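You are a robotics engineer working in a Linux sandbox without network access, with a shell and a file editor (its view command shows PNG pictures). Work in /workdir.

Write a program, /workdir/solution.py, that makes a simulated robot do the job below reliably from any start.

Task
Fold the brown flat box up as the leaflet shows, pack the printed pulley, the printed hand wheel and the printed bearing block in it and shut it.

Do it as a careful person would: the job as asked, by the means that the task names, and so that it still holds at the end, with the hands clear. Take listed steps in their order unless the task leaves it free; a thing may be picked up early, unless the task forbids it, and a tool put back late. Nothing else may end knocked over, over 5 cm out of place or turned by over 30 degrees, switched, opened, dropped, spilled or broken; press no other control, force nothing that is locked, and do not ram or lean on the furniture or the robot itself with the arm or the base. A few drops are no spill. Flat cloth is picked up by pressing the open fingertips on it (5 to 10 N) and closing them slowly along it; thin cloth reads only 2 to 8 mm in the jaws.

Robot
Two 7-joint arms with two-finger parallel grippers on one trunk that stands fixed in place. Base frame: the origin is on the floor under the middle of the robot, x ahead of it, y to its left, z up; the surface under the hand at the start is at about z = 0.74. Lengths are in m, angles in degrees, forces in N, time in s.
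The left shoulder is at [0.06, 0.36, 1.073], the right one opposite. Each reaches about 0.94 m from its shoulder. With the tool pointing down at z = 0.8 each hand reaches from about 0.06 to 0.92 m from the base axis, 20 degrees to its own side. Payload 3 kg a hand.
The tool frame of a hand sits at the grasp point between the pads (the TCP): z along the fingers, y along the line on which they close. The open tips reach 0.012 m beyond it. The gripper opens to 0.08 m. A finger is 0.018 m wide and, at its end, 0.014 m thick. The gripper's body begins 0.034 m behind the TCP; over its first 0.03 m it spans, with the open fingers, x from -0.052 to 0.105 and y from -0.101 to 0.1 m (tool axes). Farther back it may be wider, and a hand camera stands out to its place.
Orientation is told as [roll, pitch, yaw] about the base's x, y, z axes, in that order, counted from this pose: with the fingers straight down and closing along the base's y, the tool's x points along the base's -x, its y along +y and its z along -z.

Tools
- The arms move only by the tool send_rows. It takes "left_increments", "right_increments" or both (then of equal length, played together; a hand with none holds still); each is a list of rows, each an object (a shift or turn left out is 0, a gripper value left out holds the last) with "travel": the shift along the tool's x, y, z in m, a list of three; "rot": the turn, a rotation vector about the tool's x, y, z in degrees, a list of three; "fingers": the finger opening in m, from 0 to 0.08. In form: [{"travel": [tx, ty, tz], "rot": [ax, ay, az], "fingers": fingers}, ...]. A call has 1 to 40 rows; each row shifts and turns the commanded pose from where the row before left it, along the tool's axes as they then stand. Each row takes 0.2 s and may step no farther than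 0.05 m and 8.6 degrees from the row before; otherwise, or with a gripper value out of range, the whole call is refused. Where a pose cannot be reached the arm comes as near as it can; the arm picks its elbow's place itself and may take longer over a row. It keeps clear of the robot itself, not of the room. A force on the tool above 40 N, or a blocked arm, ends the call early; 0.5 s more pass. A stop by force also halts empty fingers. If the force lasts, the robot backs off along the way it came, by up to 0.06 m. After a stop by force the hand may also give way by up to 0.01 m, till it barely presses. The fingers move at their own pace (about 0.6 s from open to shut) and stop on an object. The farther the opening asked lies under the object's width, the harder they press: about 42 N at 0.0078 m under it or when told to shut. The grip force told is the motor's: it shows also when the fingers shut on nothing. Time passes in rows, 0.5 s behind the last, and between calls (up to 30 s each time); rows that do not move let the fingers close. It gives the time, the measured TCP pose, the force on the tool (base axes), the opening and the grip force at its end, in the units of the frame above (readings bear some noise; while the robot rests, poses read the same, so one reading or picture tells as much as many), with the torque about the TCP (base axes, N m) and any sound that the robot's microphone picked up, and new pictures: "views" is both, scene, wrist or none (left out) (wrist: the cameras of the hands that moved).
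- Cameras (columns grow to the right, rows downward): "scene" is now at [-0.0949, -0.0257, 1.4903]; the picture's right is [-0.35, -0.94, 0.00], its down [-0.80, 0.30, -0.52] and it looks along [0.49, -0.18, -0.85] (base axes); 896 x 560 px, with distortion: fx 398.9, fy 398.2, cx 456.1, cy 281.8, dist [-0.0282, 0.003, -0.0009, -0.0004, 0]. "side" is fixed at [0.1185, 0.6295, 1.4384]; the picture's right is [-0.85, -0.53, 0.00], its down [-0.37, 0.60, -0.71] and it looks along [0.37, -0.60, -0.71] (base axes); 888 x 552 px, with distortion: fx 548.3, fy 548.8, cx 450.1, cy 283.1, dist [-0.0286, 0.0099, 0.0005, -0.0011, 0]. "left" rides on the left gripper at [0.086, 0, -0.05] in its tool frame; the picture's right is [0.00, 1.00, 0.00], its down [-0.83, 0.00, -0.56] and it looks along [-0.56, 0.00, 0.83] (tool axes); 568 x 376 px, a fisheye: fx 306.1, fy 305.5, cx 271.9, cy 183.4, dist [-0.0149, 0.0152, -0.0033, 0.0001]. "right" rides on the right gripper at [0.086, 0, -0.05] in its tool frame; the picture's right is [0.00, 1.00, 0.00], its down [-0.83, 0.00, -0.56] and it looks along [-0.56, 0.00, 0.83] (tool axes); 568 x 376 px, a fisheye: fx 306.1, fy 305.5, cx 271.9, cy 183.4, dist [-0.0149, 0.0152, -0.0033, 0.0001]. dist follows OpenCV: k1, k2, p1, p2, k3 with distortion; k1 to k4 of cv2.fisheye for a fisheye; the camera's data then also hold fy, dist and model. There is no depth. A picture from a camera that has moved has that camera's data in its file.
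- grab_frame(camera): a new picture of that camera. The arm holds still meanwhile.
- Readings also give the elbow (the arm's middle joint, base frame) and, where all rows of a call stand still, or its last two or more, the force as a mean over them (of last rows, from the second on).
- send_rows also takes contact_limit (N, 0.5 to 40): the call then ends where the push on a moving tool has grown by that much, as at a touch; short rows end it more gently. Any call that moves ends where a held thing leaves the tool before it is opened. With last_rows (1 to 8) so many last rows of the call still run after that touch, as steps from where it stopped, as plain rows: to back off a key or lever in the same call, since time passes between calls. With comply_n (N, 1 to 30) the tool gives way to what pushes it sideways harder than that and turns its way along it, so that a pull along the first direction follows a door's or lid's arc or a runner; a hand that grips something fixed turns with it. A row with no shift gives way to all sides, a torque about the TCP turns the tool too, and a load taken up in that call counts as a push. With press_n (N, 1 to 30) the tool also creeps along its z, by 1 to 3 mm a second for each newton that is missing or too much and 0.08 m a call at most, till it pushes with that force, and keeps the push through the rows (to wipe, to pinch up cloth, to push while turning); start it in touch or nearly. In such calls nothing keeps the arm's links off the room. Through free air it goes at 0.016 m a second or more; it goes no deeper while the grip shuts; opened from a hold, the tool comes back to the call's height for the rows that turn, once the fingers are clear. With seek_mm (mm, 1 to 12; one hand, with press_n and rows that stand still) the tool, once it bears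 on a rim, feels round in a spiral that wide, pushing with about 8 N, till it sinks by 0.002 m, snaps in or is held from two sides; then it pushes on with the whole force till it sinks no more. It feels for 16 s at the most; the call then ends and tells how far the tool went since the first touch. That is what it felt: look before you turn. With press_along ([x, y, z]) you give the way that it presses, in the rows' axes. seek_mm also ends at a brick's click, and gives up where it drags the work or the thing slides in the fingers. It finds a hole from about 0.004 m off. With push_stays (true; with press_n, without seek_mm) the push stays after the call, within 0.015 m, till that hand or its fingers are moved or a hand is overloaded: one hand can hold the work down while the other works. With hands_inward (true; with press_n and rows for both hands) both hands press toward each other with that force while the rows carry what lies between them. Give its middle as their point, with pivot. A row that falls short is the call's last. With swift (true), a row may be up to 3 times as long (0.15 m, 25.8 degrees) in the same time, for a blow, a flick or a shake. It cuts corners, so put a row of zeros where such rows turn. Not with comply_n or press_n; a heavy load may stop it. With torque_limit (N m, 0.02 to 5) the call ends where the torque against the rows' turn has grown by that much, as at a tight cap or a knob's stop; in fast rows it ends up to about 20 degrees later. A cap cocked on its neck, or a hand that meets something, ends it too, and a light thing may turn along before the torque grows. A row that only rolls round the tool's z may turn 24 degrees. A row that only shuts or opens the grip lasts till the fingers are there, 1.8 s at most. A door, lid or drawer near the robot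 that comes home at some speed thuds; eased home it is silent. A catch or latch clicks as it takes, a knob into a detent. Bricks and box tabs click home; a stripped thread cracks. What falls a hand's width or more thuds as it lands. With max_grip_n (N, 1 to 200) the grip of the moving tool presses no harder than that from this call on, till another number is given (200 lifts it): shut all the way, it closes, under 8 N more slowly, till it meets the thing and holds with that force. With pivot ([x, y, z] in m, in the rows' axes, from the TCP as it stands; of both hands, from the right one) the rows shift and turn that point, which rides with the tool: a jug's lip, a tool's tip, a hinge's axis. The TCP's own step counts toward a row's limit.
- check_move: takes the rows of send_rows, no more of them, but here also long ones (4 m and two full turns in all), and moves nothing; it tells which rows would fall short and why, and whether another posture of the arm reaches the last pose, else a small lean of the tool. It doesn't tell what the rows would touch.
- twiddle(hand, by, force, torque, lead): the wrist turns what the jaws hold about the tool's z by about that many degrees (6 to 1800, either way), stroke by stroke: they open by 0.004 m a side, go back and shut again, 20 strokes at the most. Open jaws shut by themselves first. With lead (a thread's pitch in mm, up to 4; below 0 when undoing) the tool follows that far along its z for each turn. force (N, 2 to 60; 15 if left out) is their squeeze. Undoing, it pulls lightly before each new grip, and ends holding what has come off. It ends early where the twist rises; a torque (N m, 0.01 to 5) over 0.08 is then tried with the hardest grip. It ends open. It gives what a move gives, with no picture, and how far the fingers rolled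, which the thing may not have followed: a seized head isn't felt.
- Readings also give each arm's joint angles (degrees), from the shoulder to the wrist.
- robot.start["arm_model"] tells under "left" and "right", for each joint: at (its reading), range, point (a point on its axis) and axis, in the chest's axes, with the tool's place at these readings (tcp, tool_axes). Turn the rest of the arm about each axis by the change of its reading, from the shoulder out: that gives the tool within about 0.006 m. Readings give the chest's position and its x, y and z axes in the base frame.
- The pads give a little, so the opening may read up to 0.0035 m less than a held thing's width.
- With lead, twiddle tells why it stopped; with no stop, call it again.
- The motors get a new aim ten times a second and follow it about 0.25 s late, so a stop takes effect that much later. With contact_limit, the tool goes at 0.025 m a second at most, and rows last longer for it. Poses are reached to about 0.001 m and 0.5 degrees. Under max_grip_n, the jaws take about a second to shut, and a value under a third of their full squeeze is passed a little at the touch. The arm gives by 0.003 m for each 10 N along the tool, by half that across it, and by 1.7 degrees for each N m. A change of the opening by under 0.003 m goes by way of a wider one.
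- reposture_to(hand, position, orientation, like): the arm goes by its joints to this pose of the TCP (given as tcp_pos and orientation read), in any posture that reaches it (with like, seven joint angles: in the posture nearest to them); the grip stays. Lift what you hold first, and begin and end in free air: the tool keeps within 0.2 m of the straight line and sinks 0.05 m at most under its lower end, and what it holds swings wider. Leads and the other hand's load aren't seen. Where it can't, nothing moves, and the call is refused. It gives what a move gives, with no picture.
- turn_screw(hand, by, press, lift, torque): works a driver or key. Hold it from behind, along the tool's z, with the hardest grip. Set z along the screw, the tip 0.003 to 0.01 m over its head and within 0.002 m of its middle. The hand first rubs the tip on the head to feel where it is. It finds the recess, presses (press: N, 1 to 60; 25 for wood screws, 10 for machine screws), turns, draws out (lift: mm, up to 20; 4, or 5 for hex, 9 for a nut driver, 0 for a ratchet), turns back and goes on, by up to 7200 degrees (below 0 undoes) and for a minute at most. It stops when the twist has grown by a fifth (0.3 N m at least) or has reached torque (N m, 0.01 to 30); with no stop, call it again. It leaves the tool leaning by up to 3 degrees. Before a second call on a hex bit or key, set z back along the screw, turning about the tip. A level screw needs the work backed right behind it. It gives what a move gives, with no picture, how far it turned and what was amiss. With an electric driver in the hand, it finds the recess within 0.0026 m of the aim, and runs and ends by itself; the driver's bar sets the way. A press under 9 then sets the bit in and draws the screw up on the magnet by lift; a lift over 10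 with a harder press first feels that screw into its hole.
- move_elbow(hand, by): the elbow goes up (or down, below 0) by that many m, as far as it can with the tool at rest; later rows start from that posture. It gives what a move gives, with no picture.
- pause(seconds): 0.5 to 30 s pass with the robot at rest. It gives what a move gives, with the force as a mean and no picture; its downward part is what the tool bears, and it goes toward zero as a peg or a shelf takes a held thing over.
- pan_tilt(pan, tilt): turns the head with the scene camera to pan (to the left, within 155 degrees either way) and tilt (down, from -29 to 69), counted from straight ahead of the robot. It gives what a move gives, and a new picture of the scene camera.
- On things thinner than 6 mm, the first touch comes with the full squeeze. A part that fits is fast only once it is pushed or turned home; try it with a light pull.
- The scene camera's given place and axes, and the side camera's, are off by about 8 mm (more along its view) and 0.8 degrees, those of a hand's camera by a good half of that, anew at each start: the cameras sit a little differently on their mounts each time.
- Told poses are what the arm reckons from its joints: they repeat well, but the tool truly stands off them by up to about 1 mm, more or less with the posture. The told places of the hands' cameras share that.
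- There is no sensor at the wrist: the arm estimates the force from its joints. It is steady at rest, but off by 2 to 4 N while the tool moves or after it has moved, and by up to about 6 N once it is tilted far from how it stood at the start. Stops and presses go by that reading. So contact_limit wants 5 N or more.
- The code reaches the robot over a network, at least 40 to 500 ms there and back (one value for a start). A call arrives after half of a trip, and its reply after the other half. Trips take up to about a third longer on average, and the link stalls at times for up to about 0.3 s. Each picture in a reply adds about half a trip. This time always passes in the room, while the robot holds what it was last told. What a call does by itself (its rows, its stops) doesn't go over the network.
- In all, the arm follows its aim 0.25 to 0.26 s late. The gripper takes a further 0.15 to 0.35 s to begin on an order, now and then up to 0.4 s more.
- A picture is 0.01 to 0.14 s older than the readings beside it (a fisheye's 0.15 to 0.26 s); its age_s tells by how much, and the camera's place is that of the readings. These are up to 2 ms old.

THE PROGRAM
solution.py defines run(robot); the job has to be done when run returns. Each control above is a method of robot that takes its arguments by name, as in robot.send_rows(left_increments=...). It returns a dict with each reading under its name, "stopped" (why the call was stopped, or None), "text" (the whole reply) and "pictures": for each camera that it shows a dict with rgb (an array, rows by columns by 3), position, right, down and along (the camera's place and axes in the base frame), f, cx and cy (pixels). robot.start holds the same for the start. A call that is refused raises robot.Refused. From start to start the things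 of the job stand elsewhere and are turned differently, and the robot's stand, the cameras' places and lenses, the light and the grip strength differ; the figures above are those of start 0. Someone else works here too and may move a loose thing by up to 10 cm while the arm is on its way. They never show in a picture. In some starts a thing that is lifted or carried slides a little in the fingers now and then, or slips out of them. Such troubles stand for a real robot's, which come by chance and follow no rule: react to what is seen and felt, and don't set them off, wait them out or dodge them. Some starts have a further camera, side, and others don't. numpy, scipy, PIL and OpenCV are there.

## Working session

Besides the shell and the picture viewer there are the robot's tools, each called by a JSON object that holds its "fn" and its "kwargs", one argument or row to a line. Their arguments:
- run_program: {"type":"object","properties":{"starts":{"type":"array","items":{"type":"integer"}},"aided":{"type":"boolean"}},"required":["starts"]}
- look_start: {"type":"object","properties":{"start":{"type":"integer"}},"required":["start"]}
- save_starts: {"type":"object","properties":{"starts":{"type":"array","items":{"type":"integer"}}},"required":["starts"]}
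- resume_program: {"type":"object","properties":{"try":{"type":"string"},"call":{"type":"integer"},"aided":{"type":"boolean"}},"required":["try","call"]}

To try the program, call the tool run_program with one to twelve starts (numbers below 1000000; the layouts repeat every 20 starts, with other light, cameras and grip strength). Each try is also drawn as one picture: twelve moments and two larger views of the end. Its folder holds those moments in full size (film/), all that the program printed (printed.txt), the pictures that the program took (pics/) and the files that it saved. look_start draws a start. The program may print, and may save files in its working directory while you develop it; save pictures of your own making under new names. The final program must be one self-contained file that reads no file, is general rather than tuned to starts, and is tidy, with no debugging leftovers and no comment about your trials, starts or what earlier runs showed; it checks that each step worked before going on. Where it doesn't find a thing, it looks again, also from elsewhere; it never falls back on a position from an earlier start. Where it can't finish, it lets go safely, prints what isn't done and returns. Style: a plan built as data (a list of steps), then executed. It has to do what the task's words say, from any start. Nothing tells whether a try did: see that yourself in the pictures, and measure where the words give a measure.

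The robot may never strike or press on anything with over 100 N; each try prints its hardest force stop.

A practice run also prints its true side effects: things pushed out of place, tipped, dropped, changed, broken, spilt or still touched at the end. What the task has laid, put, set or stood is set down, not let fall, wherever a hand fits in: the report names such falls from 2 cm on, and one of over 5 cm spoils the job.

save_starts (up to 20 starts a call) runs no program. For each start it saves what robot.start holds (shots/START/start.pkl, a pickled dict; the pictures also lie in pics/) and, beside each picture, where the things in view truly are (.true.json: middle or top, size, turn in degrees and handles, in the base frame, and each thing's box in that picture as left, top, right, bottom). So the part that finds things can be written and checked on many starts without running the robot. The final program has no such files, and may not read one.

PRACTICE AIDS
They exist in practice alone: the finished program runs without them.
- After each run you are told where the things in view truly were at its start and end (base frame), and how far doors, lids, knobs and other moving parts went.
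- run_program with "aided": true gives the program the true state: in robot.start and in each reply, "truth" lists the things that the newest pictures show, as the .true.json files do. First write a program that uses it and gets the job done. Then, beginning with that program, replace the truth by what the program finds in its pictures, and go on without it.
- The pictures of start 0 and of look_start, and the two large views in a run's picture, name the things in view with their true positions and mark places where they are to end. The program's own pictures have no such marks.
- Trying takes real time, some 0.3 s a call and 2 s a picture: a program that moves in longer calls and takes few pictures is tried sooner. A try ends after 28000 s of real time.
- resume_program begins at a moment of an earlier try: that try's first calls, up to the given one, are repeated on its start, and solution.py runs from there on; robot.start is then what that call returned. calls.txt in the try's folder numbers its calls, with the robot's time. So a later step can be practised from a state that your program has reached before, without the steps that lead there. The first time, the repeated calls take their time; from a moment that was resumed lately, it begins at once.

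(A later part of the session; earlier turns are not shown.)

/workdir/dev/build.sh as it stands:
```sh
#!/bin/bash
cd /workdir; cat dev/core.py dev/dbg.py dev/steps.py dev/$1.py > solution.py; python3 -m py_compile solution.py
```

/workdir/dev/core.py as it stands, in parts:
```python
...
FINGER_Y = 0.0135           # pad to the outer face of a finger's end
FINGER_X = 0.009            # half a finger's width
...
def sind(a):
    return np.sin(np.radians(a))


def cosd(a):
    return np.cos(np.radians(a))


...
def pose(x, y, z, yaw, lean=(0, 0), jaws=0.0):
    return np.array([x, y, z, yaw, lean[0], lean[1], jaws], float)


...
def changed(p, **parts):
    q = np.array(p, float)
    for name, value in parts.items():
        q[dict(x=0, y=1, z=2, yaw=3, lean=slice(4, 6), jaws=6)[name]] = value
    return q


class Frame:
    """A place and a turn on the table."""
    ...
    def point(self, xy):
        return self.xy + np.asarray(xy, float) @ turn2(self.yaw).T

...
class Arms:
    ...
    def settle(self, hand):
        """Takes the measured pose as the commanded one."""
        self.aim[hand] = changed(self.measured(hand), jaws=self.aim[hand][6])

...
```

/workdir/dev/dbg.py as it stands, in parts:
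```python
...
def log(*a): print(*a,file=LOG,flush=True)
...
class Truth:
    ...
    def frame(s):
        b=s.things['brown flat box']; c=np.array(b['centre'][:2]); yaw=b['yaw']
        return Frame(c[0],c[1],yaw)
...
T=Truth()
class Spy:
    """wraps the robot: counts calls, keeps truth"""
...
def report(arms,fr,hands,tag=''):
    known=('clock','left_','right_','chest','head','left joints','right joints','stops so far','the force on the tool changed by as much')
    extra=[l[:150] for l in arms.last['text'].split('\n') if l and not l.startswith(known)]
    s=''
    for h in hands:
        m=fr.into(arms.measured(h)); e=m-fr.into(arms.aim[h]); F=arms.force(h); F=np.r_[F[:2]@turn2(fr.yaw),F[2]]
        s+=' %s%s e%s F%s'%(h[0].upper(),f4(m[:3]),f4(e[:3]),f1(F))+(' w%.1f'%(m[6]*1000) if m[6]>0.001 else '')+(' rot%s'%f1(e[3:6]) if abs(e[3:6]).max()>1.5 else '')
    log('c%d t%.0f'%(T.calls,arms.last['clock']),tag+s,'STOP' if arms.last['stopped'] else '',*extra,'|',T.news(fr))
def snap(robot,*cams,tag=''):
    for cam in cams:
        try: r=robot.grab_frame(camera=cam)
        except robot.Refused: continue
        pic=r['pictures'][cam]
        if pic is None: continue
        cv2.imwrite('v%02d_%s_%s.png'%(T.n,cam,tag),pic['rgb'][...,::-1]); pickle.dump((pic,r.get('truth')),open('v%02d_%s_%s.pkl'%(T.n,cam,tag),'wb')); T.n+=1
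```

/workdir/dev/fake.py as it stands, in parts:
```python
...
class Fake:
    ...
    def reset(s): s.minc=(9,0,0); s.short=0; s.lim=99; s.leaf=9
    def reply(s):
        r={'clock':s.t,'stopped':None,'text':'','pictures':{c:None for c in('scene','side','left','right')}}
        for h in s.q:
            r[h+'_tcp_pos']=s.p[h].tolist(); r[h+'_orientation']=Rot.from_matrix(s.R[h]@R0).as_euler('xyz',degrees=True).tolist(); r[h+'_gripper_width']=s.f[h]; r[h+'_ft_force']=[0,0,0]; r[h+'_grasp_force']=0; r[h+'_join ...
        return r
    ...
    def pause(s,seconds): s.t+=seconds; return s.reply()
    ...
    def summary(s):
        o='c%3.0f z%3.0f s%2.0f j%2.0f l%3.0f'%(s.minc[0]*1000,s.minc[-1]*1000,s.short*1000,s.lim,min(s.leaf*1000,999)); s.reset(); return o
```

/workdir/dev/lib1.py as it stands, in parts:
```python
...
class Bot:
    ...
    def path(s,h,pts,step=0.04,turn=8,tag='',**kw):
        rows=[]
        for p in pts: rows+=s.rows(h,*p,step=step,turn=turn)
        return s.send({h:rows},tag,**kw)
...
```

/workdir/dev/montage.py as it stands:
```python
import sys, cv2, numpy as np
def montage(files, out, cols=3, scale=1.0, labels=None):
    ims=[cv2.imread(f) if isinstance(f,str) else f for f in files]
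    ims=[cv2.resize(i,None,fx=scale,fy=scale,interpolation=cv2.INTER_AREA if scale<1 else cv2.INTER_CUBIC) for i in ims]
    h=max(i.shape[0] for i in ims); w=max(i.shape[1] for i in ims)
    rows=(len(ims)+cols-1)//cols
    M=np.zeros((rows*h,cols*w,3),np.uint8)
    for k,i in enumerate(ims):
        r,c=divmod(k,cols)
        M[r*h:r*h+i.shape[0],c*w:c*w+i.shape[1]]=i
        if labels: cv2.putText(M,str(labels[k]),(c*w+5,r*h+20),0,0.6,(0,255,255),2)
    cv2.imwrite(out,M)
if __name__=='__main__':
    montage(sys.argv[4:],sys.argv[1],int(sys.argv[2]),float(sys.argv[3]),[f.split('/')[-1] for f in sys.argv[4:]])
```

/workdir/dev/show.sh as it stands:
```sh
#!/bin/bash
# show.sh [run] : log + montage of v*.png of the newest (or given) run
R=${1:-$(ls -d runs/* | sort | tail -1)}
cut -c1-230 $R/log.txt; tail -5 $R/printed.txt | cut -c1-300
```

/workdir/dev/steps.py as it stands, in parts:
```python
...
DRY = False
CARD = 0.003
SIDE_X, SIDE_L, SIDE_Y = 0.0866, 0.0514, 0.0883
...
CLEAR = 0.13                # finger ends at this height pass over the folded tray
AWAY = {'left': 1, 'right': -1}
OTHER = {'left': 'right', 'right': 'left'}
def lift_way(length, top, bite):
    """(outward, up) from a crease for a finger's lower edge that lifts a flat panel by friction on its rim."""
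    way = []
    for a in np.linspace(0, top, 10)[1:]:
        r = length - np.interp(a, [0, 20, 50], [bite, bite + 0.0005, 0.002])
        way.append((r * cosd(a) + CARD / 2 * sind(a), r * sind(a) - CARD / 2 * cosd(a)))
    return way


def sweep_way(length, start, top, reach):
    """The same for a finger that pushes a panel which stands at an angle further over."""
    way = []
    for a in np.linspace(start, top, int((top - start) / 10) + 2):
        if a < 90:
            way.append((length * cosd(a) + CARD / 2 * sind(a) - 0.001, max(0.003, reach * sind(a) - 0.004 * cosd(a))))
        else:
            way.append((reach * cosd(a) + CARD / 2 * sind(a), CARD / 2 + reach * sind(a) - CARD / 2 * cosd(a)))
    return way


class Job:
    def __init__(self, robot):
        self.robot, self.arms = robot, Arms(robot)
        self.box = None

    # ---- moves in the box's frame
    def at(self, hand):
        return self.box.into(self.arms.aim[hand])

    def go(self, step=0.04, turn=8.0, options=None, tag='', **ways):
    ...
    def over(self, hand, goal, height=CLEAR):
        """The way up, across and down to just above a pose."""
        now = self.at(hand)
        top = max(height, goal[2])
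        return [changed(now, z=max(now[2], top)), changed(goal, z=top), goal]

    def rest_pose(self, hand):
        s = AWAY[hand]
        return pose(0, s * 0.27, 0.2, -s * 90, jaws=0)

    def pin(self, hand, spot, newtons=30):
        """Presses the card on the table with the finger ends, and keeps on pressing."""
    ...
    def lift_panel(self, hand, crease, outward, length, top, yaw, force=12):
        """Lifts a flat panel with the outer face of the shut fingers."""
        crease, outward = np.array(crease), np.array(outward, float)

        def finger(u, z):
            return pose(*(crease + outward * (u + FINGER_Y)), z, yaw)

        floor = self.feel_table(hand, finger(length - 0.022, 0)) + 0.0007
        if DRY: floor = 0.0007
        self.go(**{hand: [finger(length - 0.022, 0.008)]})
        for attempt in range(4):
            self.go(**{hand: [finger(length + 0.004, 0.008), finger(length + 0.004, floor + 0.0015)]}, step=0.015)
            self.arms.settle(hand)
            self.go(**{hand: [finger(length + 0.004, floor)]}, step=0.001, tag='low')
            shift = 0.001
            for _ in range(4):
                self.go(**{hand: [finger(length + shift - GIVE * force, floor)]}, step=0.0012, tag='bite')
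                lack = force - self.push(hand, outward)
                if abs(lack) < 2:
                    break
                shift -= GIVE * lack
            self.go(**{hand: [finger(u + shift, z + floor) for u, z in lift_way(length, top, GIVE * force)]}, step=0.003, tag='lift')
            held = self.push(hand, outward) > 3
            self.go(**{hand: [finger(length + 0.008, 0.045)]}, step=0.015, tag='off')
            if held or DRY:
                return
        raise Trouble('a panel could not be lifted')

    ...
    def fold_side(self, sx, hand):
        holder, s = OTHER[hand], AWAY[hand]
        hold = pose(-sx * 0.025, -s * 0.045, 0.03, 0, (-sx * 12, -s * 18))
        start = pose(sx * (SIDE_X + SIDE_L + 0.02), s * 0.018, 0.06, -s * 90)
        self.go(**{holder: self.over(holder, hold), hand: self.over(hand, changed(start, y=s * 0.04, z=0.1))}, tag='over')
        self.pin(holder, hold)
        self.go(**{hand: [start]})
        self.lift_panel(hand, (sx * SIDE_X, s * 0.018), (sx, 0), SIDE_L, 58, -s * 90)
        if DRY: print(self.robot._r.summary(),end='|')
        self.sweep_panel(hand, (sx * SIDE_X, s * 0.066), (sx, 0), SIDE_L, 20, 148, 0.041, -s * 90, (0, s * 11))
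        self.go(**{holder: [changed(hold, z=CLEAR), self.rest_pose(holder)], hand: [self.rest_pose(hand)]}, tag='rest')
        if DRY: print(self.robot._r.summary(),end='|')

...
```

{"fn": "run_program", "kwargs": {
  "starts": [2],
  "aided": true
}}

```text
start 2: the program ran to its end; ended at 125 s after 69 calls; force stops 0; side effects: none; picture: runs/015_start2/film.png
truly, at the start (base frame, m): brown flat box middle [0.466, 0.125, 0.741], turned 25.0 degrees; printed pulley middle [0.415, -0.152, 0.75], turned 15.0 degrees; brown flat box inside top [0.465, 0.127, 0.743], turned 25.0 degrees; printed hand wheel middle [0.559, -0.13, 0.75], turned 149.0 degrees; printed bearing block middle [0.698, -0.115, 0.75], turned -3.0 degrees; brown flat box right side middle [0.568, 0.172, 0.741], turned to -0.0 degrees (shut 90.0, open 0.0); brown flat box right back ear middle [0.519, 0.278, 0.741], turned to 0.0 degrees (shut 90.0, open 0.0); brown flat box back wall middle [0.417, 0.232, 0.741], turned to -0.0 degrees (shut 90.0, open 0.0); brown flat box right front ear middle [0.616, 0.065, 0.741], turned to -0.0 degrees (shut 90.0, open 0.0); brown flat box front wall middle [0.514, 0.018, 0.741], turned to -0.0 degrees (shut 90.0, open 0.0); cloth tray middle [0.6, -0.36, 0.76], turned -90.0 degrees; brown flat box right lid wing middle [0.462, 0.379, 0.741], turned to 0.0 degrees (shut 90.0, open 0.0); brown flat box wall top middle [0.526, -0.008, 0.741], turned to -0.0 degrees (shut 90.0, open 0.0); brown flat box left side middle [0.364, 0.078, 0.741], turned to 0.0 degrees (shut 90.0, open 0.0); brown flat box lid middle [0.37, 0.334, 0.741], turned to -0.0 degrees (shut 90.0, open 0.0); brown flat box left back ear middle [0.315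, 0.185, 0.741], turned to 0.0 degrees (shut 90.0, open 0.0)
truly, at the end (base frame, m): brown flat box middle [0.458, 0.132, 0.741], turned 2.0 degrees; printed pulley middle [0.415, -0.152, 0.75], turned 15.0 degrees; brown flat box inside top [0.458, 0.134, 0.743], turned 2.0 degrees; printed hand wheel middle [0.559, -0.13, 0.75], turned 149.0 degrees; printed bearing block middle [0.698, -0.115, 0.75], turned -3.0 degrees; brown flat box lid middle [0.45, 0.361, 0.742], turned to -0.0 degrees (shut 90.0, open 0.0); brown flat box lid flap middle [0.446, 0.468, 0.741], turned to 0.0 degrees (shut 90.0, open 0.0); brown flat box inner wall middle [0.464, -0.043, 0.742], turned to -0.0 degrees (shut 90.0, open 0.0); brown flat box right lid wing middle [0.551, 0.368, 0.742], turned to 0.1 degrees (shut 90.0, open 0.0); brown flat box left lid wing middle [0.347, 0.361, 0.742], turned to 0.0 degrees (shut 90.0, open 0.0); brown flat box wall top middle [0.463, -0.014, 0.742], turned to -0.0 degrees (shut 90.0, open 0.0); brown flat box right back ear middle [0.545, 0.252, 0.766], turned to -1.1 degrees (shut 90.0, open 0.0); brown flat box left front ear middle [0.371, 0.011, 0.767], turned to -0.7 degrees (shut 90.0, open 0.0); brown flat box right front ear middle [0.554, 0.018, 0.767], turned to -1.1 degrees (shut 90.0, open 0.0); brown flat box back wall middle [0.454, 0.249, 0.742], turned to 0.0 degrees (shut 90.0, open 0.0); brown flat box front wall middle [0.462, 0.015, 0.742], turned to 0.0 degrees (shut 90.0, open 0.0)
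truly, parts that move: brown flat box right side turns from 90 (shut) to 0 (open) degrees: -0 at the start, -0 to 136.4 on the way, 79.8 at the end; brown flat box right back ear turns from 90 (shut) to 0 (open) degrees: 0 at the start, -3.7 to 0.1 on the way, -1.1 at the end; brown flat box back wall turns from 90 (shut) to 0 (open) degrees: -0 at the start, -0.1 to 0.1 on the way, 0 at the end; brown flat box right front ear turns from 90 (shut) to 0 (open) degrees: -0 at the start, -3.7 to 0.1 on the way, -1.1 at the end; brown flat box front wall turns from 90 (shut) to 0 (open) degrees: -0 at the start, -0 to 0.1 on the way, 0 at the end; brown flat box right lid wing turns from 90 (shut) to 0 (open) degrees: 0 at the start, 0 to 0.1 on the way, 0.1 at the end; brown flat box wall top turns from 90 (shut) to 0 (open) degrees: -0 at the start, -0 to -0 on the way, -0 at the end; brown flat box left side turns from 90 (shut) to 0 (open) degrees: 0 at the start, 0 to 138.4 on the way, 80.9 at the end
```

```bash
cd /workdir; dev/show.sh
```

```text
c3 t8 over L[24.6 45.1 30.5] e[-0.4 0.1 0.5] F[0 -2 2] R[-158.2 -40.1 100.6] e[-0.2 -0.1 0.6] F[-2 -0 -0]  | box=[0 0 0] y0 t0
c5 t9 pin L[25.1 44.5 5.8] e[0.1 -0.5 6.6] F[-4 1 20]  | 
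c6 t10 pin L[25.1 44.5 5.7] e[0.1 -0.5 8.3] F[-5 2 25]  | 
c9 t14 feel R[-129.4 -18.2 3.4] e[0.1 -0.2 1.9] F[-1 -0 2]  | 
c12 t17 low R[-154.7 -18.3 1.7] e[0.8 -0.3 0.6] F[-1 -0 1]  | 
c13 t19 bite R[-150.8 -18.2 1.2] e[-1.7 -0.2 0.1] F[-8 0 2]  | 
c14 t20 bite R[-150.5 -18.3 1.2] e[-3.1 -0.3 0.1] F[-12 -1 4]  | 
c15 t24 lift R[-126.7 -18.4 42.6] e[0.2 -0.4 0.4] F[-1 -1 1]  | Ls=17 box=[1 -0 0] y0 t0
c16 t25 off R[-159.2 -18.6 45.6] e[0.3 -0.6 0.6] F[-1 -0 0]  | 
c18 t27 low R[-155.0 -17.6 1.0] e[0.5 0.4 -0.1] F[-0 -2 2]  | 
c19 t29 bite R[-148.7 -17.7 1.2] e[0.5 0.3 0.1] F[-0 -2 2]  | 
c20 t30 bite R[-146.8 -17.4 1.5] e[-1.5 0.6 0.4] F[-5 -2 3]  | 
c21 t31 bite R[-146.0 -17.7 1.4] e[-2.6 0.3 0.3] F[-7 -3 4]  | 
c22 t32 bite R[-145.5 -17.8 1.4] e[-2.9 0.2 0.3] F[-9 -3 4]  | 
c23 t36 lift R[-124.1 -18.4 40.2] e[-2.0 -0.4 -2.0] F[-4 -0 -2]  | Ls=60 box=[2 -1 0] y0 t0
c24 t37 off R[-159.8 -18.5 45.1] e[-0.3 -0.5 0.1] F[-1 -1 -1]  | Ls=27
c26 t43 sweep R[-66.1 -65.7 30.5] e[0.0 0.3 4.3] F[-5 0 7]  | Lbe=-4 Lfe=-4 Ls=137 box=[3 -1 0] y1 t0
c29 t54 back R[-125.1 -66.9 131.1] e[0.0 -0.9 0.4] F[-1 -2 1]  | Lbe=-1 Lfe=-1 Ls=81
c30 t58 rest L[-0.4 269.7 200.0] e[-0.4 -0.3 0.0] F[0 0 -0] R[1.2 -269.9 200.1] e[1.2 0.1 0.1] F[-0 -1 1]  | box=[2 -1 0] y1 t0
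c32 t60 over L[-100.4 39.5 87.6] e[-0.2 -0.5 -0.6] F[1 -0 1] w35.0  | box=[0 0 0] y0 t0
c33 t62 down L[-91.0 39.7 28.7] e[-0.2 -0.3 0.5] F[-0 0 0] w35.0  | 
c34 t63 grip L[-90.7 39.8 28.5] e[0.1 -0.2 0.3] F[0 0 -0] w2.8  | box=[0 1 1] y0 t0
c35 t65 slide L[-90.7 39.9 28.4] e[0.1 -0.1 0.3] F[2 -2 2] w2.5  | box=[1 1 1] y0 t0
c36 t66 open L[-90.8 40.0 28.4] e[-0.0 -0.0 0.3] F[2 -2 2] w34.5  | 
c37 t68 up L[-100.7 40.2 130.5] e[-0.5 0.2 0.5] F[1 -2 -2] w34.5  | 
c40 t74 over R[-24.9 -44.7 30.7] e[0.1 0.3 0.7] F[0 1 -0] L[158.3 40.7 100.2] e[0.3 0.7 0.2] F[2 0 0]  | box=[0 0 1] y0 t0
c42 t76 pin R[-24.9 -45.0 6.0] e[0.1 -0.0 6.8] F[-2 -5 17]  | box=[0 0 0] y0 t0
c43 t76 pin R[-24.9 -45.0 5.9] e[0.1 -0.0 8.3] F[-3 -5 21]  | 
c46 t80 feel L[129.7 18.3 3.0] e[0.2 0.3 1.5] F[-0 1 5]  | 
c49 t83 low L[155.2 18.0 1.1] e[-0.3 0.0 0.4] F[1 1 2]  | 
c50 t85 bite L[149.5 18.0 1.1] e[0.3 0.0 0.4] F[4 -1 1]  | 
c51 t86 bite L[148.7 18.8 1.1] e[2.6 0.8 0.4] F[10 1 1]  | box=[-1 0 0] y0 t0
c52 t87 bite L[148.5 19.0 1.2] e[3.2 1.0 0.5] F[10 0 1]  | box=[-1 0 0] y1 t0
c53 t91 lift L[124.6 17.9 41.7] e[-0.2 -0.1 -0.1] F[2 -1 -0]  | Rs=15
c54 t92 off L[159.3 18.1 45.3] e[-0.2 0.1 0.3] F[1 -1 -1]  | 
c56 t94 low L[155.9 17.3 1.2] e[0.4 -0.7 0.5] F[1 0 1]  | 
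c57 t96 bite L[149.0 17.7 0.3] e[-0.2 -0.3 -0.4] F[1 -1 1]  | 
c58 t97 bite L[146.5 17.8 1.2] e[0.9 -0.2 0.5] F[3 -1 0]  | 
c59 t98 bite L[145.3 17.8 2.0] e[2.2 -0.2 1.3] F[8 -2 1]  | Rs=17 box=[-2 0 0] y1 t0
c60 t99 bite L[145.1 17.9 2.0] e[3.2 -0.1 1.3] F[8 0 2]  | 
c61 t103 lift L[122.6 17.6 41.1] e[1.2 -0.4 -0.7] F[5 1 -3]  | Rs=61 box=[-2 1 0] y1 t0
c62 t105 off L[159.7 16.9 44.8] e[0.2 -1.1 -0.2] F[0 -1 -1]  | Rs=27
c64 t111 sweep L[66.8 66.5 30.3] e[0.7 0.5 4.1] F[3 0 7]  | Rbe=-2 Rfe=-2 Rs=135 box=[-3 1 0] y2 t0
c67 t121 back L[124.2 66.0 131.7] e[-0.9 0.0 1.0] F[0 -1 1]  | Rs=80
c68 t125 rest R[0.0 -270.4 199.7] e[0.0 -0.4 -0.3] F[1 0 -0] L[0.3 270.5 200.3] e[0.3 0.5 0.3] F[0 0 0]  | 
```

```bash
cd /workdir
ls runs/015_start2/*.png; for n in $(seq 0 19); do ls shots/$n/pics/000_side.png 2>/dev/null; done | tr '\n' ' '
python3 - <<'E'
s=open('dev/steps.py').read()
a=s.index("def sweep_way"); b=s.index("class Job")
s=s[:a]+'''def sweep_way(length, start, top, reach):
    """The same for a finger that pushes a panel which stands at an angle further over."""
    way = []
    for a in np.linspace(start, top, int((top - start) / 10) + 2):
        if a < 90:
            way.append((length * cosd(a) + CARD / 2 * sind(a) - 0.0015, np.clip(length * sind(a) - 0.007, 0.003, reach)))
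        else:
            way.append((reach * cosd(a) + CARD / 2 * sind(a), CARD / 2 + reach * sind(a) - CARD / 2 * cosd(a)))
    return way


'''+s[b:]
s=s.replace("for a in np.linspace(0, top, 10)[1:]:","for a in np.linspace(0, top, 7)[1:]:")
s=s.replace("SIDE_L, 58, -s * 90)","SIDE_L, 36, -s * 90)").replace("SIDE_L, 20, 148,","SIDE_L, 10, 150,")
s=s.replace("self.go(**{hand: [finger(length + 0.008, 0.045)]}, step=0.015, tag='off')","self.go(**{hand: [finger(length + 0.008, 0.03)]}, step=0.015, tag='off')")
s+='''
    def fold_ear(self, hand, sx, side_angle=81, gap=0.008):
        """Sweeps an ear round with the inner finger and pinches it flat against its side."""
        s, jaws, z = AWAY[hand], 0.07, 0.025
        root = SIDE_X + 0.03 * cosd(side_angle)

        def finger(x, y):
            return pose(sx * (root + x + (FINGER_Y + jaws) / 2), s * (SIDE_Y + y), z, -s * 90, jaws=jaws)

        way = [finger(0.028, 0.034)]
        for a in range(0, 121, 15):
            off = CARD / 2 + 0.009 * abs(cosd(a)) + FINGER_X * sind(a)
            way.append(finger(-0.034 * sind(a) + off * cosd(a), 0.034 * cosd(a) + off * sind(a)))
        pinch = pose(sx * (SIDE_X + z * cosd(side_angle) - 0.001), s * (SIDE_Y - 0.034), z, -s * 90, (sx * (90 - side_angle), 0), jaws)
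        self.go(**{hand: self.over(hand, changed(way[0], z=0.07), 0.09)})
        self.arms.settle(hand)
        self.go(**{hand: way[:1]}, step=0.02)
        self.go(**{hand: way[1:] + [changed(pinch, lean=(0, 0)), pinch]}, step=0.01, tag='ear')
        self.go(**{hand: [changed(pinch, jaws=gap)]}, tag='pinch')
        self.arms.pause(1)
        report(self.arms, self.box, [hand], 'held')
        self.go(**{hand: [changed(pinch, jaws=0.04)]}, tag='open')
        self.go(**{hand: [changed(pinch, jaws=0.04, z=0.09)]}, step=0.02, tag='up')

    def fold_ears(self, hand):
        holder, s = OTHER[hand], AWAY[hand]
        hold = pose(0, 0.21 if s < 0 else -0.17, 0.03, s * 90, jaws=0.07)
        self.go(**{holder: self.over(holder, hold)})
        self.pin(holder, hold, 20)
        for sx in (-1, 1):
            self.fold_ear(hand, sx)
        self.go(**{holder: [changed(hold, z=CLEAR), self.rest_pose(holder)], hand: [changed(self.at(hand), z=CLEAR), self.rest_pose(hand)]}, tag='rest')
'''
open('dev/steps.py','w').write(s)
E
cat > dev/e3.py <<'E'

def run(robot):
    robot=Spy(robot); j=Job(robot); snap(robot,'scene'); j.box=T.frame()
    j.fold_ears('right')
    snap(robot,'scene')
    j.fold_ears('left')
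    snap(robot,'scene','side')
E
dev/build.sh e3
```

```text
runs/015_start2/film.png
runs/015_start2/v00_scene_.png
runs/015_start2/v01_side_fold.png
runs/015_start2/v02_scene_.png
runs/015_start2/v03_scene_.png
runs/015_start2/v04_side_fold.png
runs/015_start2/v05_scene_.png
shots/0/pics/000_side.png shots/1/pics/000_side.png shots/2/pics/000_side.png shots/3/pics/000_side.png shots/4/pics/000_side.png shots/5/pics/000_side.png shots/6/pics/000_side.png shots/7/pics/000_side.png shots/8/pics/000_side.png shots/9/pics/000_side.png shots/10/pics/000_side.png shots/11/pics/000_side.png shots/12/pics/000_side.png shots/13/pics/000_side.png shots/14/pics/000_side.png shots/15/pics/000_side.png shots/16/pics/000_side.png shots/17/pics/000_side.png shots/18/pics/000_side.png shots/19/pics/000_side.png 
```

{"fn": "resume_program", "kwargs": {
  "try": "015_start2",
  "call": 68,
  "aided": true
}}

```text
start 2: the program crashed; ended at 153 s after 16 calls; force stops 1, the hardest at 40 N; side effects: flat box lid is still touched; flat box right side is still touched; picture: runs/016_start2/film.png
truly, at the start (base frame, m): brown flat box middle [0.466, 0.125, 0.741], turned 25.0 degrees; printed pulley middle [0.415, -0.152, 0.75], turned 15.0 degrees; brown flat box inside top [0.465, 0.127, 0.743], turned 25.0 degrees; printed hand wheel middle [0.559, -0.13, 0.75], turned 149.0 degrees; printed bearing block middle [0.698, -0.115, 0.75], turned -3.0 degrees; brown flat box right side middle [0.568, 0.172, 0.741], turned to -0.0 degrees (shut 90.0, open 0.0); brown flat box right back ear middle [0.519, 0.278, 0.741], turned to 0.0 degrees (shut 90.0, open 0.0); brown flat box back wall middle [0.417, 0.232, 0.741], turned to -0.0 degrees (shut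 90.0, open 0.0); brown flat box right front ear middle [0.616, 0.065, 0.741], turned to -0.0 degrees (shut 90.0, open 0.0); brown flat box front wall middle [0.514, 0.018, 0.741], turned to -0.0 degrees (shut 90.0, open 0.0); cloth tray middle [0.6, -0.36, 0.76], turned -90.0 degrees; brown flat box right lid wing middle [0.462, 0.379, 0.741], turned to 0.0 degrees (shut 90.0, open 0.0); brown flat box wall top middle [0.526, -0.008, 0.741], turned to -0.0 degrees (shut 90.0, open 0.0); brown flat box left side middle [0.364, 0.078, 0.741], turned to 0.0 degrees (shut 90.0, open 0.0); brown flat box lid middle [0.37, 0.334, 0.741], turned to -0.0 degrees (shut 90.0, open 0.0); brown flat box left back ear middle [0.315, 0.185, 0.741], turned to 0.0 degrees (shut 90.0, open 0.0)
truly, at the end (base frame, m): brown flat box middle [0.462, 0.143, 0.742], turned 3.0 degrees; printed pulley middle [0.415, -0.152, 0.75], turned 15.0 degrees; brown flat box inside top [0.462, 0.145, 0.743], turned 3.0 degrees; printed hand wheel middle [0.559, -0.13, 0.75], turned 149.0 degrees; printed bearing block middle [0.698, -0.115, 0.75], turned -3.0 degrees; brown flat box lid middle [0.451, 0.372, 0.741], turned to 0.0 degrees (shut 90.0, open 0.0); brown flat box right front ear middle [0.557, 0.03, 0.767], turned to -0.7 degrees (shut 90.0, open 0.0); brown flat box right side middle [0.552, 0.148, 0.767], turned to 82.8 degrees (shut 90.0, open 0.0); brown flat box back wall middle [0.456, 0.26, 0.742], turned to -0.0 degrees (shut 90.0, open 0.0); brown flat box left lid wing middle [0.349, 0.371, 0.742], turned to 0.6 degrees (shut 90.0, open 0.0); brown flat box front wall middle [0.467, 0.026, 0.742], turned to 0.0 degrees (shut 90.0, open 0.0); brown flat box right lid wing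 middle [0.553, 0.38, 0.742], turned to 0.3 degrees (shut 90.0, open 0.0); brown flat box left back ear middle [0.366, 0.256, 0.767], turned to -1.0 degrees (shut 90.0, open 0.0); brown flat box wall top middle [0.469, -0.003, 0.742], turned to 0.9 degrees (shut 90.0, open 0.0); brown flat box right back ear middle [0.547, 0.264, 0.767], turned to -1.0 degrees (shut 90.0, open 0.0); brown flat box lid flap middle [0.446, 0.48, 0.742], turned to 0.2 degrees (shut 90.0, open 0.0)
truly, parts that move: brown flat box right side turns from 90 (shut) to 0 (open) degrees: -0 at the start, -0 to 136.4 on the way, 82.8 at the end; brown flat box right back ear turns from 90 (shut) to 0 (open) degrees: 0 at the start, -3.7 to 0.1 on the way, -1 at the end; brown flat box back wall turns from 90 (shut) to 0 (open) degrees: -0 at the start, -0.2 to 0.1 on the way, -0 at the end; brown flat box right front ear turns from 90 (shut) to 0 (open) degrees: -0 at the start, -3.7 to 0.1 on the way, -0.7 at the end; brown flat box front wall turns from 90 (shut) to 0 (open) degrees: -0 at the start, -0.4 to 0.1 on the way, 0 at the end; brown flat box right lid wing turns from 90 (shut) to 0 (open) degrees: 0 at the start, 0 to 0.3 on the way, 0.3 at the end; brown flat box wall top turns from 90 (shut) to 0 (open) degrees: -0 at the start, -0 to 1.2 on the way, 0.9 at the end; brown flat box left side turns from 90 (shut) to 0 (open) degrees: 0 at the start, 0 to 138.4 on the way, 81 at the end
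Traceback (most recent call last):
  File "solution.py", line 398, in run
    j.fold_ears('right')
    ~~~~~~~~~~~^^^^^^^^^
  File "solution.py", line 393, in fold_ears
    self.fold_ear(hand, sx)
    ~~~~~~~~~~~~~^^^^^^^^^^
  File "solution.py", line 381, in fold_ear
    self.go(**{hand: [changed(pinch, jaws=gap)]}, tag='pinch')
    ~~~~~~~^^^^^^^^^^^^^^^^^^^^^^^^^^^^^^^^^^^^^^^^^^^^^^^^^^^
  File "solution.py", line 247, in go
    raise Trouble('a move was cut short')
<run_path>.Trouble: a move was cut short
```

```bash
cd /workdir; dev/show.sh
```

```text
c4 t129 pin L[-0.8 209.5 3.0] e[-0.8 -0.5 4.5] F[-3 0 14] w69.7  | Ls=81 Rbe=-1 Rfe=-1 Rs=80 box=[0 0 1] y0 t0
c5 t130 pin L[-0.8 209.5 3.0] e[-0.8 -0.5 5.6] F[-4 1 17] w69.7  | 
c8 t138 ear R[-90.4 -54.0 23.4] e[-0.9 0.3 -1.6] F[-3 -1 1] w69.2  | Lbe=-1 Ls=125 box=[21 8 1] y5 t0 top=1
c9 t140 pinch R[-90.2 -53.7 23.0] e[-0.7 0.6 -2.0] F[-1 -0 1] w8.0  | Ls=81
c10 t142 held R[-90.1 -53.5 23.1] e[-0.6 0.8 -1.9] F[-1 -0 1] w8.0  | box=[21 7 1] y5 t0
c11 t143 open R[-90.7 -53.4 23.0] e[-1.2 0.9 -2.0] F[-3 1 0] w39.6  | Ls=100 box=[22 7 1] y5 t0
c12 t144 up R[-89.9 -54.4 88.3] e[-0.4 -0.1 -1.7] F[1 -0 2] w40.0  | Ls=81
c15 t152 ear R[89.2 -54.5 25.0] e[-0.4 -0.2 -0.0] F[1 0 0] w69.9  | in=1
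c16 t153 pinch R[91.9 -56.2 24.8] e[0.0 0.0 0.0] F[0 -1 1] w8.0 STOP stopped in row 1 (left hand): the force on the tool passed its limit at 40 N (the readings are from after the stop); the commanded pose is now the mea | Rs=83 bo
    self.go(**{hand: [changed(pinch, jaws=gap)]}, tag='pinch')
    ~~~~~~~^^^^^^^^^^^^^^^^^^^^^^^^^^^^^^^^^^^^^^^^^^^^^^^^^^^
  File "solution.py", line 247, in go
    raise Trouble('a move was cut short')
<run_path>.Trouble: a move was cut short
```

```bash
cd /workdir; ls runs/016_start2/film; python3 dev/montage.py dev/m0.png 3 0.6 $(ls runs/016_start2/film/*.png | sed -n '4,12p')
```

```text
00_0s.png
01_13s.png
02_29s.png
03_43s.png
04_58s.png
05_70s.png
06_87s.png
07_97s.png
08_111s.png
09_125s.png
10_140s.png
11_153s.png
```

View /workdir/dev/m0.png

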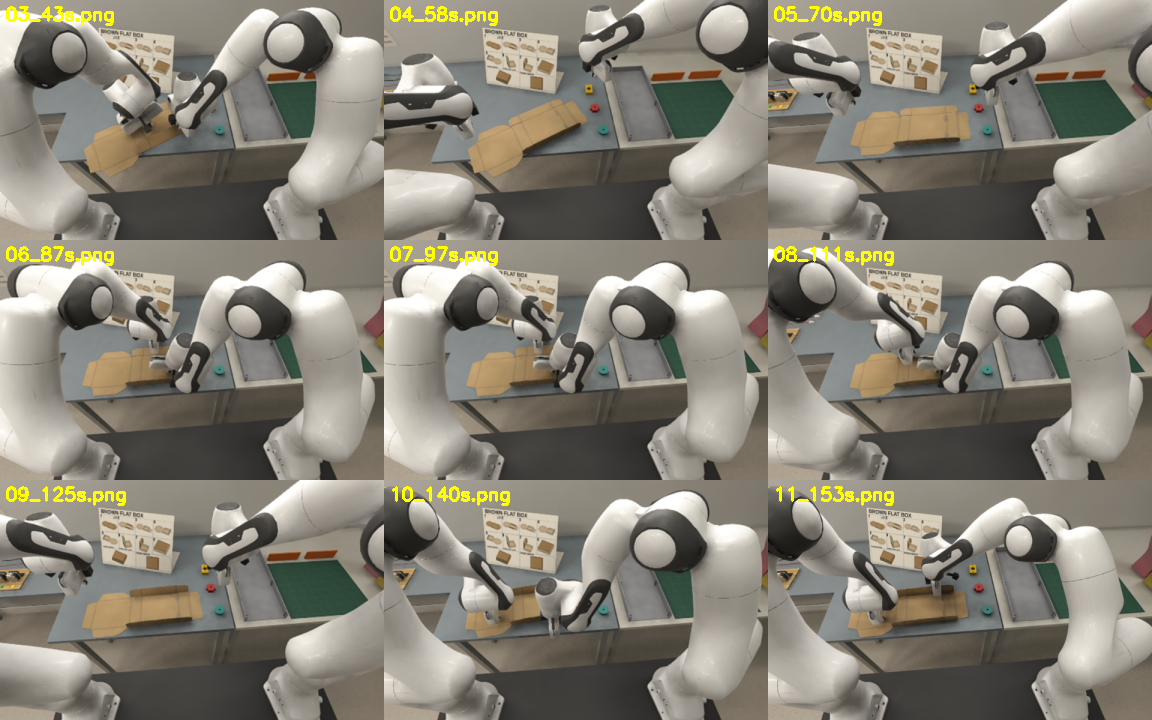

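```bash
cd /workdir
python3 - <<'E'
s=open('dev/steps.py').read()
a=s.index("    def fold_ear("); b=s.index("    def fold_ears")
s=s[:a]+'''    def fold_ear(self, hand, sx, side_angle=81, top=152):
        """Takes an ear in the jaws and turns it about its crease."""
        s, r, h = AWAY[hand], 0.045, 0.030
        up = np.array([sx * cosd(side_angle), 0, sind(side_angle)])
        out = np.array([sx * sind(side_angle), 0, -cosd(side_angle)])
        root = np.array([sx * SIDE_X, s * SIDE_Y, CARD / 2]) + h * up
        sense = sx * s
        first = {('right', -1): 90, ('right', 1): 270, ('left', -1): -90, ('left', 1): -270}[hand, sx]

        def grip(a, jaws, lift=0.0):
            p = root + r * (np.array([0, s * cosd(a), 0]) - out * sind(a)) + lift * up
            return pose(*p, first + sense * a, (sx * (90 - side_angle), 0), jaws)

        self.go(**{hand: self.over(hand, grip(0, 0.03, 0.05), 0.09)})
        self.arms.settle(hand)
        snap(self.robot, hand)
        self.go(**{hand: [grip(0, 0.03)]}, step=0.02)
        self.go(**{hand: [grip(0, 0.001)]}, tag='grip')
        for a0, a1 in ((0, 16), (16, 48), (48, 96), (96, 136), (136, top)):
            self.go(**{hand: [grip(a, 0.001) for a in np.linspace(a0, a1, int(np.ceil((a1 - a0) / 8)) + 1)[1:]]}, turn=8.2, tag='ear%d' % a1)
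            log('   torque', np.round(self.arms.last[hand + '_ft_torque'], 2))
        self.arms.pause(5)
        self.go(**{hand: [grip(a, 0.001) for a in np.linspace(top, 92, 9)[1:]]}, tag='back')
        self.go(**{hand: [grip(92, 0.025)]}, tag='open')
        self.go(**{hand: [grip(92, 0.025, 0.055)]}, step=0.02, tag='up')

'''+s[b:]
s=s.replace("self.pin(holder, hold, 20)","self.pin(holder, hold, 24)")
open('dev/steps.py','w').write(s)
E
cat > dev/t_fake2.py <<'E'
import sys,os; sys.path.insert(0,'/workdir/dev'); os.chdir('/tmp')
from fake import Fake
src=''.join(open('/workdir/dev/'+f).read() for f in('core.py','dbg.py','steps.py'))
exec(src); DRY=True
snap=lambda *a,**k:None
for x,y in ((.35,.03),(.4,.12),(.38,.24),(.46,.13),(.5,.05),(.5,.22)):
    f=Fake(2); f.things.pop('box leaflet',None); T=Truth(); r=Spy(f); j=Job(r); j.box=Frame(x,y,0)
    print(x,y,end=' ')
    j.go(left=[j.rest_pose('left')],right=[j.rest_pose('right')]); f.reset()
    for c in sys.argv[1:]:
        f.last=None; exec(c); print(f.summary(),end='|')
    print()
E
sed -i "s/def reply(s):/def reply(s):\n        pass/; s/r\[h+'_grasp_force'\]=0;/r[h+'_grasp_force']=0; r[h+'_ft_torque']=[0,0,0];/" dev/fake.py
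python3 dev/t_fake2.py "j.fold_ear('right',-1)" "j.fold_ear('right',1)" "j.go(right=[j.rest_pose('right')]);f.reset();j.fold_ear('left',-1)" "j.fold_ear('left',1)"; python3 -c "
import pickle;print(pickle.load(open('/workdir/shots/0/start.pkl','rb'))['arm_model']['left']['range'],pickle.load(open('/workdir/shots/0/start.pkl','rb'))['arm_model']['right']['range'])"
```

```text
0.35 0.03 c237 z261 s21 j 0 l999|c237 z261 s 0 j 8 l999|c235 z229 s136 j 0 l999|c235 z229 s366 j 0 l999|
0.4 0.12 c237 z261 s 0 j16 l999|c237 z261 s 0 j 1 l999|c176 z381 s173 j 0 l999|c171 z563 s130 j 0 l999|
0.38 0.24 c162 z333 s 0 j30 l999|c197 z333 s 0 j 9 l999|c 56 z396 s916 j 0 l999|c235 z229 s40 j 0 l999|
0.46 0.13 c237 z261 s 0 j25 l999|c237 z261 s 1 j 0 l999|c213 z298 s21 j 0 l999|c233 z356 s16 j 0 l999|
0.5 0.05 c237 z261 s 0 j21 l999|c237 z261 s 5 j 0 l999|c235 z229 s 0 j11 l999|c235 z229 s11 j 0 l999|
0.5 0.22 c221 z419 s 0 j43 l999|c237 z261 s 2 j 0 l999|c235 z229 s 0 j 2 l999|c235 z229 s47 j 0 l999|
[[-164.0, 164.0], [-99.0, 99.0], [-164.0, 164.0], [6.0, 174.0], [-164.0, 164.0], [-33.0, 179.0], [-209.0, 119.0]] [[-164.0, 164.0], [-99.0, 99.0], [-164.0, 164.0], [6.0, 174.0], [-164.0, 164.0], [-33.0, 179.0], [-209.0, 119.0]]
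```

```bash
cd /workdir; python3 - <<'E'
s=open('dev/steps.py').read()
s=s.replace("""        first = {('right', -1): 90, ('right', 1): 270, ('left', -1): -90, ('left', 1): -270}[hand, sx]
""","""        first = self.easy_yaw(hand, root[:2], 90 + sense * top / 2) - sense * top / 2
""")
s=s.replace("""    def rest_pose(""","""    def easy_yaw(self, hand, xy, yaw):
        \"\"\"Of a yaw and its opposite, the one nearer to the middle of the wrist's range.\"\"\"
        dx, dy = self.box.point(xy) - (0.06, AWAY[hand] * 0.36)
        middle = np.degrees(np.arctan2(dy, dx)) - AWAY[hand] * 45 - self.box.yaw
        return middle + (yaw - middle + 90) % 180 - 90

    def rest_pose(""")
open('dev/steps.py','w').write(s)
E
python3 dev/t_fake2.py "j.fold_ear('right',-1)" "j.fold_ear('right',1)" "j.go(right=[j.rest_pose('right')]);f.reset();j.fold_ear('left',-1)" "j.fold_ear('left',1)"; dev/build.sh e3
```

```text
0.35 0.03 c237 z261 s21 j 0 l999|c235 z261 s 0 j15 l999|c193 z298 s136 j 0 l999|c149 z451 s 0 j 6 l999|
0.4 0.12 c237 z261 s 0 j16 l999|c223 z347 s 0 j21 l999|c195 z381 s173 j 0 l999|c-62 z389 s1403 j 0 l999|
0.38 0.24 c162 z333 s 0 j30 l999|c197 z333 s 0 j13 l999|c105 z369 s745 j 0 l999|c156 z248 s316 j 0 l999|
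0.46 0.13 c237 z261 s 0 j25 l999|c216 z347 s 0 j25 l999|c221 z298 s20 j 0 l999|c153 z450 s 0 j 0 l999|
0.5 0.05 c237 z261 s 0 j21 l999|c201 z347 s 0 j33 l999|c202 z298 s 0 j11 l999|c221 z356 s 0 j23 l999|
0.5 0.22 c221 z419 s 0 j43 l999|c227 z347 s 0 j19 l999|c237 z184 s 0 j 2 l999|c237 z184 s 0 j11 l999|
```

{"fn": "resume_program", "kwargs": {
  "try": "015_start2",
  "call": 68,
  "aided": true
}}

```text
start 2: the program ran to its end; ended at 237 s after 66 calls; force stops 0; side effects: none; picture: runs/017_start2/film.png
truly, at the start (base frame, m): brown flat box middle [0.466, 0.125, 0.741], turned 25.0 degrees; printed pulley middle [0.415, -0.152, 0.75], turned 15.0 degrees; brown flat box inside top [0.465, 0.127, 0.743], turned 25.0 degrees; printed hand wheel middle [0.559, -0.13, 0.75], turned 149.0 degrees; printed bearing block middle [0.698, -0.115, 0.75], turned -3.0 degrees; brown flat box right side middle [0.568, 0.172, 0.741], turned to -0.0 degrees (shut 90.0, open 0.0); brown flat box right back ear middle [0.519, 0.278, 0.741], turned to 0.0 degrees (shut 90.0, open 0.0); brown flat box back wall middle [0.417, 0.232, 0.741], turned to -0.0 degrees (shut 90.0, open 0.0); brown flat box right front ear middle [0.616, 0.065, 0.741], turned to -0.0 degrees (shut 90.0, open 0.0); brown flat box front wall middle [0.514, 0.018, 0.741], turned to -0.0 degrees (shut 90.0, open 0.0); cloth tray middle [0.6, -0.36, 0.76], turned -90.0 degrees; brown flat box right lid wing middle [0.462, 0.379, 0.741], turned to 0.0 degrees (shut 90.0, open 0.0); brown flat box wall top middle [0.526, -0.008, 0.741], turned to -0.0 degrees (shut 90.0, open 0.0); brown flat box left side middle [0.364, 0.078, 0.741], turned to 0.0 degrees (shut 90.0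, open 0.0); brown flat box lid middle [0.37, 0.334, 0.741], turned to -0.0 degrees (shut 90.0, open 0.0); brown flat box left back ear middle [0.315, 0.185, 0.741], turned to 0.0 degrees (shut 90.0, open 0.0)
truly, at the end (base frame, m): brown flat box middle [0.459, 0.133, 0.742], turned 2.0 degrees; printed pulley middle [0.415, -0.152, 0.75], turned 15.0 degrees; brown flat box inside top [0.459, 0.134, 0.743], turned 2.0 degrees; printed hand wheel middle [0.559, -0.13, 0.75], turned 149.0 degrees; printed bearing block middle [0.698, -0.115, 0.75], turned -3.0 degrees; brown flat box lid middle [0.45, 0.362, 0.741], turned to 0.1 degrees (shut 90.0, open 0.0); brown flat box lid flap middle [0.445, 0.469, 0.742], turned to 0.1 degrees (shut 90.0, open 0.0); brown flat box inner wall middle [0.466, -0.042, 0.742], turned to 0.4 degrees (shut 90.0, open 0.0); brown flat box right lid wing middle [0.551, 0.369, 0.742], turned to 0.2 degrees (shut 90.0, open 0.0); brown flat box left lid wing middle [0.348, 0.361, 0.742], turned to 0.1 degrees (shut 90.0, open 0.0); brown flat box wall top middle [0.465, -0.013, 0.742], turned to -0.4 degrees (shut 90.0, open 0.0); brown flat box back wall middle [0.454, 0.25, 0.742], turned to -0.2 degrees (shut 90.0, open 0.0); brown flat box front wall middle [0.463, 0.015, 0.742], turned to 0.0 degrees (shut 90.0, open 0.0); brown flat box right back ear middle [0.518, 0.225, 0.772], turned to 87.6 degrees (shut 90.0, open 0.0); brown flat box left front ear middle [0.401, 0.041, 0.771], turned to 88.0 degrees (shut 90.0, open 0.0); brown flat box left back ear middle [0.393, 0.219, 0.771], turned to 88.5 degrees (shut 90.0, open 0.0)
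truly, parts that move: brown flat box right side turns from 90 (shut) to 0 (open) degrees: -0 at the start, -0 to 81.5 on the way, 80.2 at the end; brown flat box right back ear turns from 90 (shut) to 0 (open) degrees: 0 at the start, -1.1 to 150 on the way, 87.6 at the end; brown flat box back wall turns from 90 (shut) to 0 (open) degrees: -0 at the start, -1.7 to 0.2 on the way, -0.2 at the end; brown flat box right front ear turns from 90 (shut) to 0 (open) degrees: -0 at the start, -1.1 to 150.6 on the way, 87.8 at the end; brown flat box front wall turns from 90 (shut) to 0 (open) degrees: -0 at the start, -0.2 to 0.6 on the way, 0 at the end; brown flat box right lid wing turns from 90 (shut) to 0 (open) degrees: 0 at the start, 0 to 0.2 on the way, 0.2 at the end; brown flat box wall top turns from 90 (shut) to 0 (open) degrees: -0 at the start, -0.4 to -0 on the way, -0.4 at the end; brown flat box left side turns from 90 (shut) to 0 (open) degrees: 0 at the start, 0 to 81.3 on the way, 80.8 at the end
```

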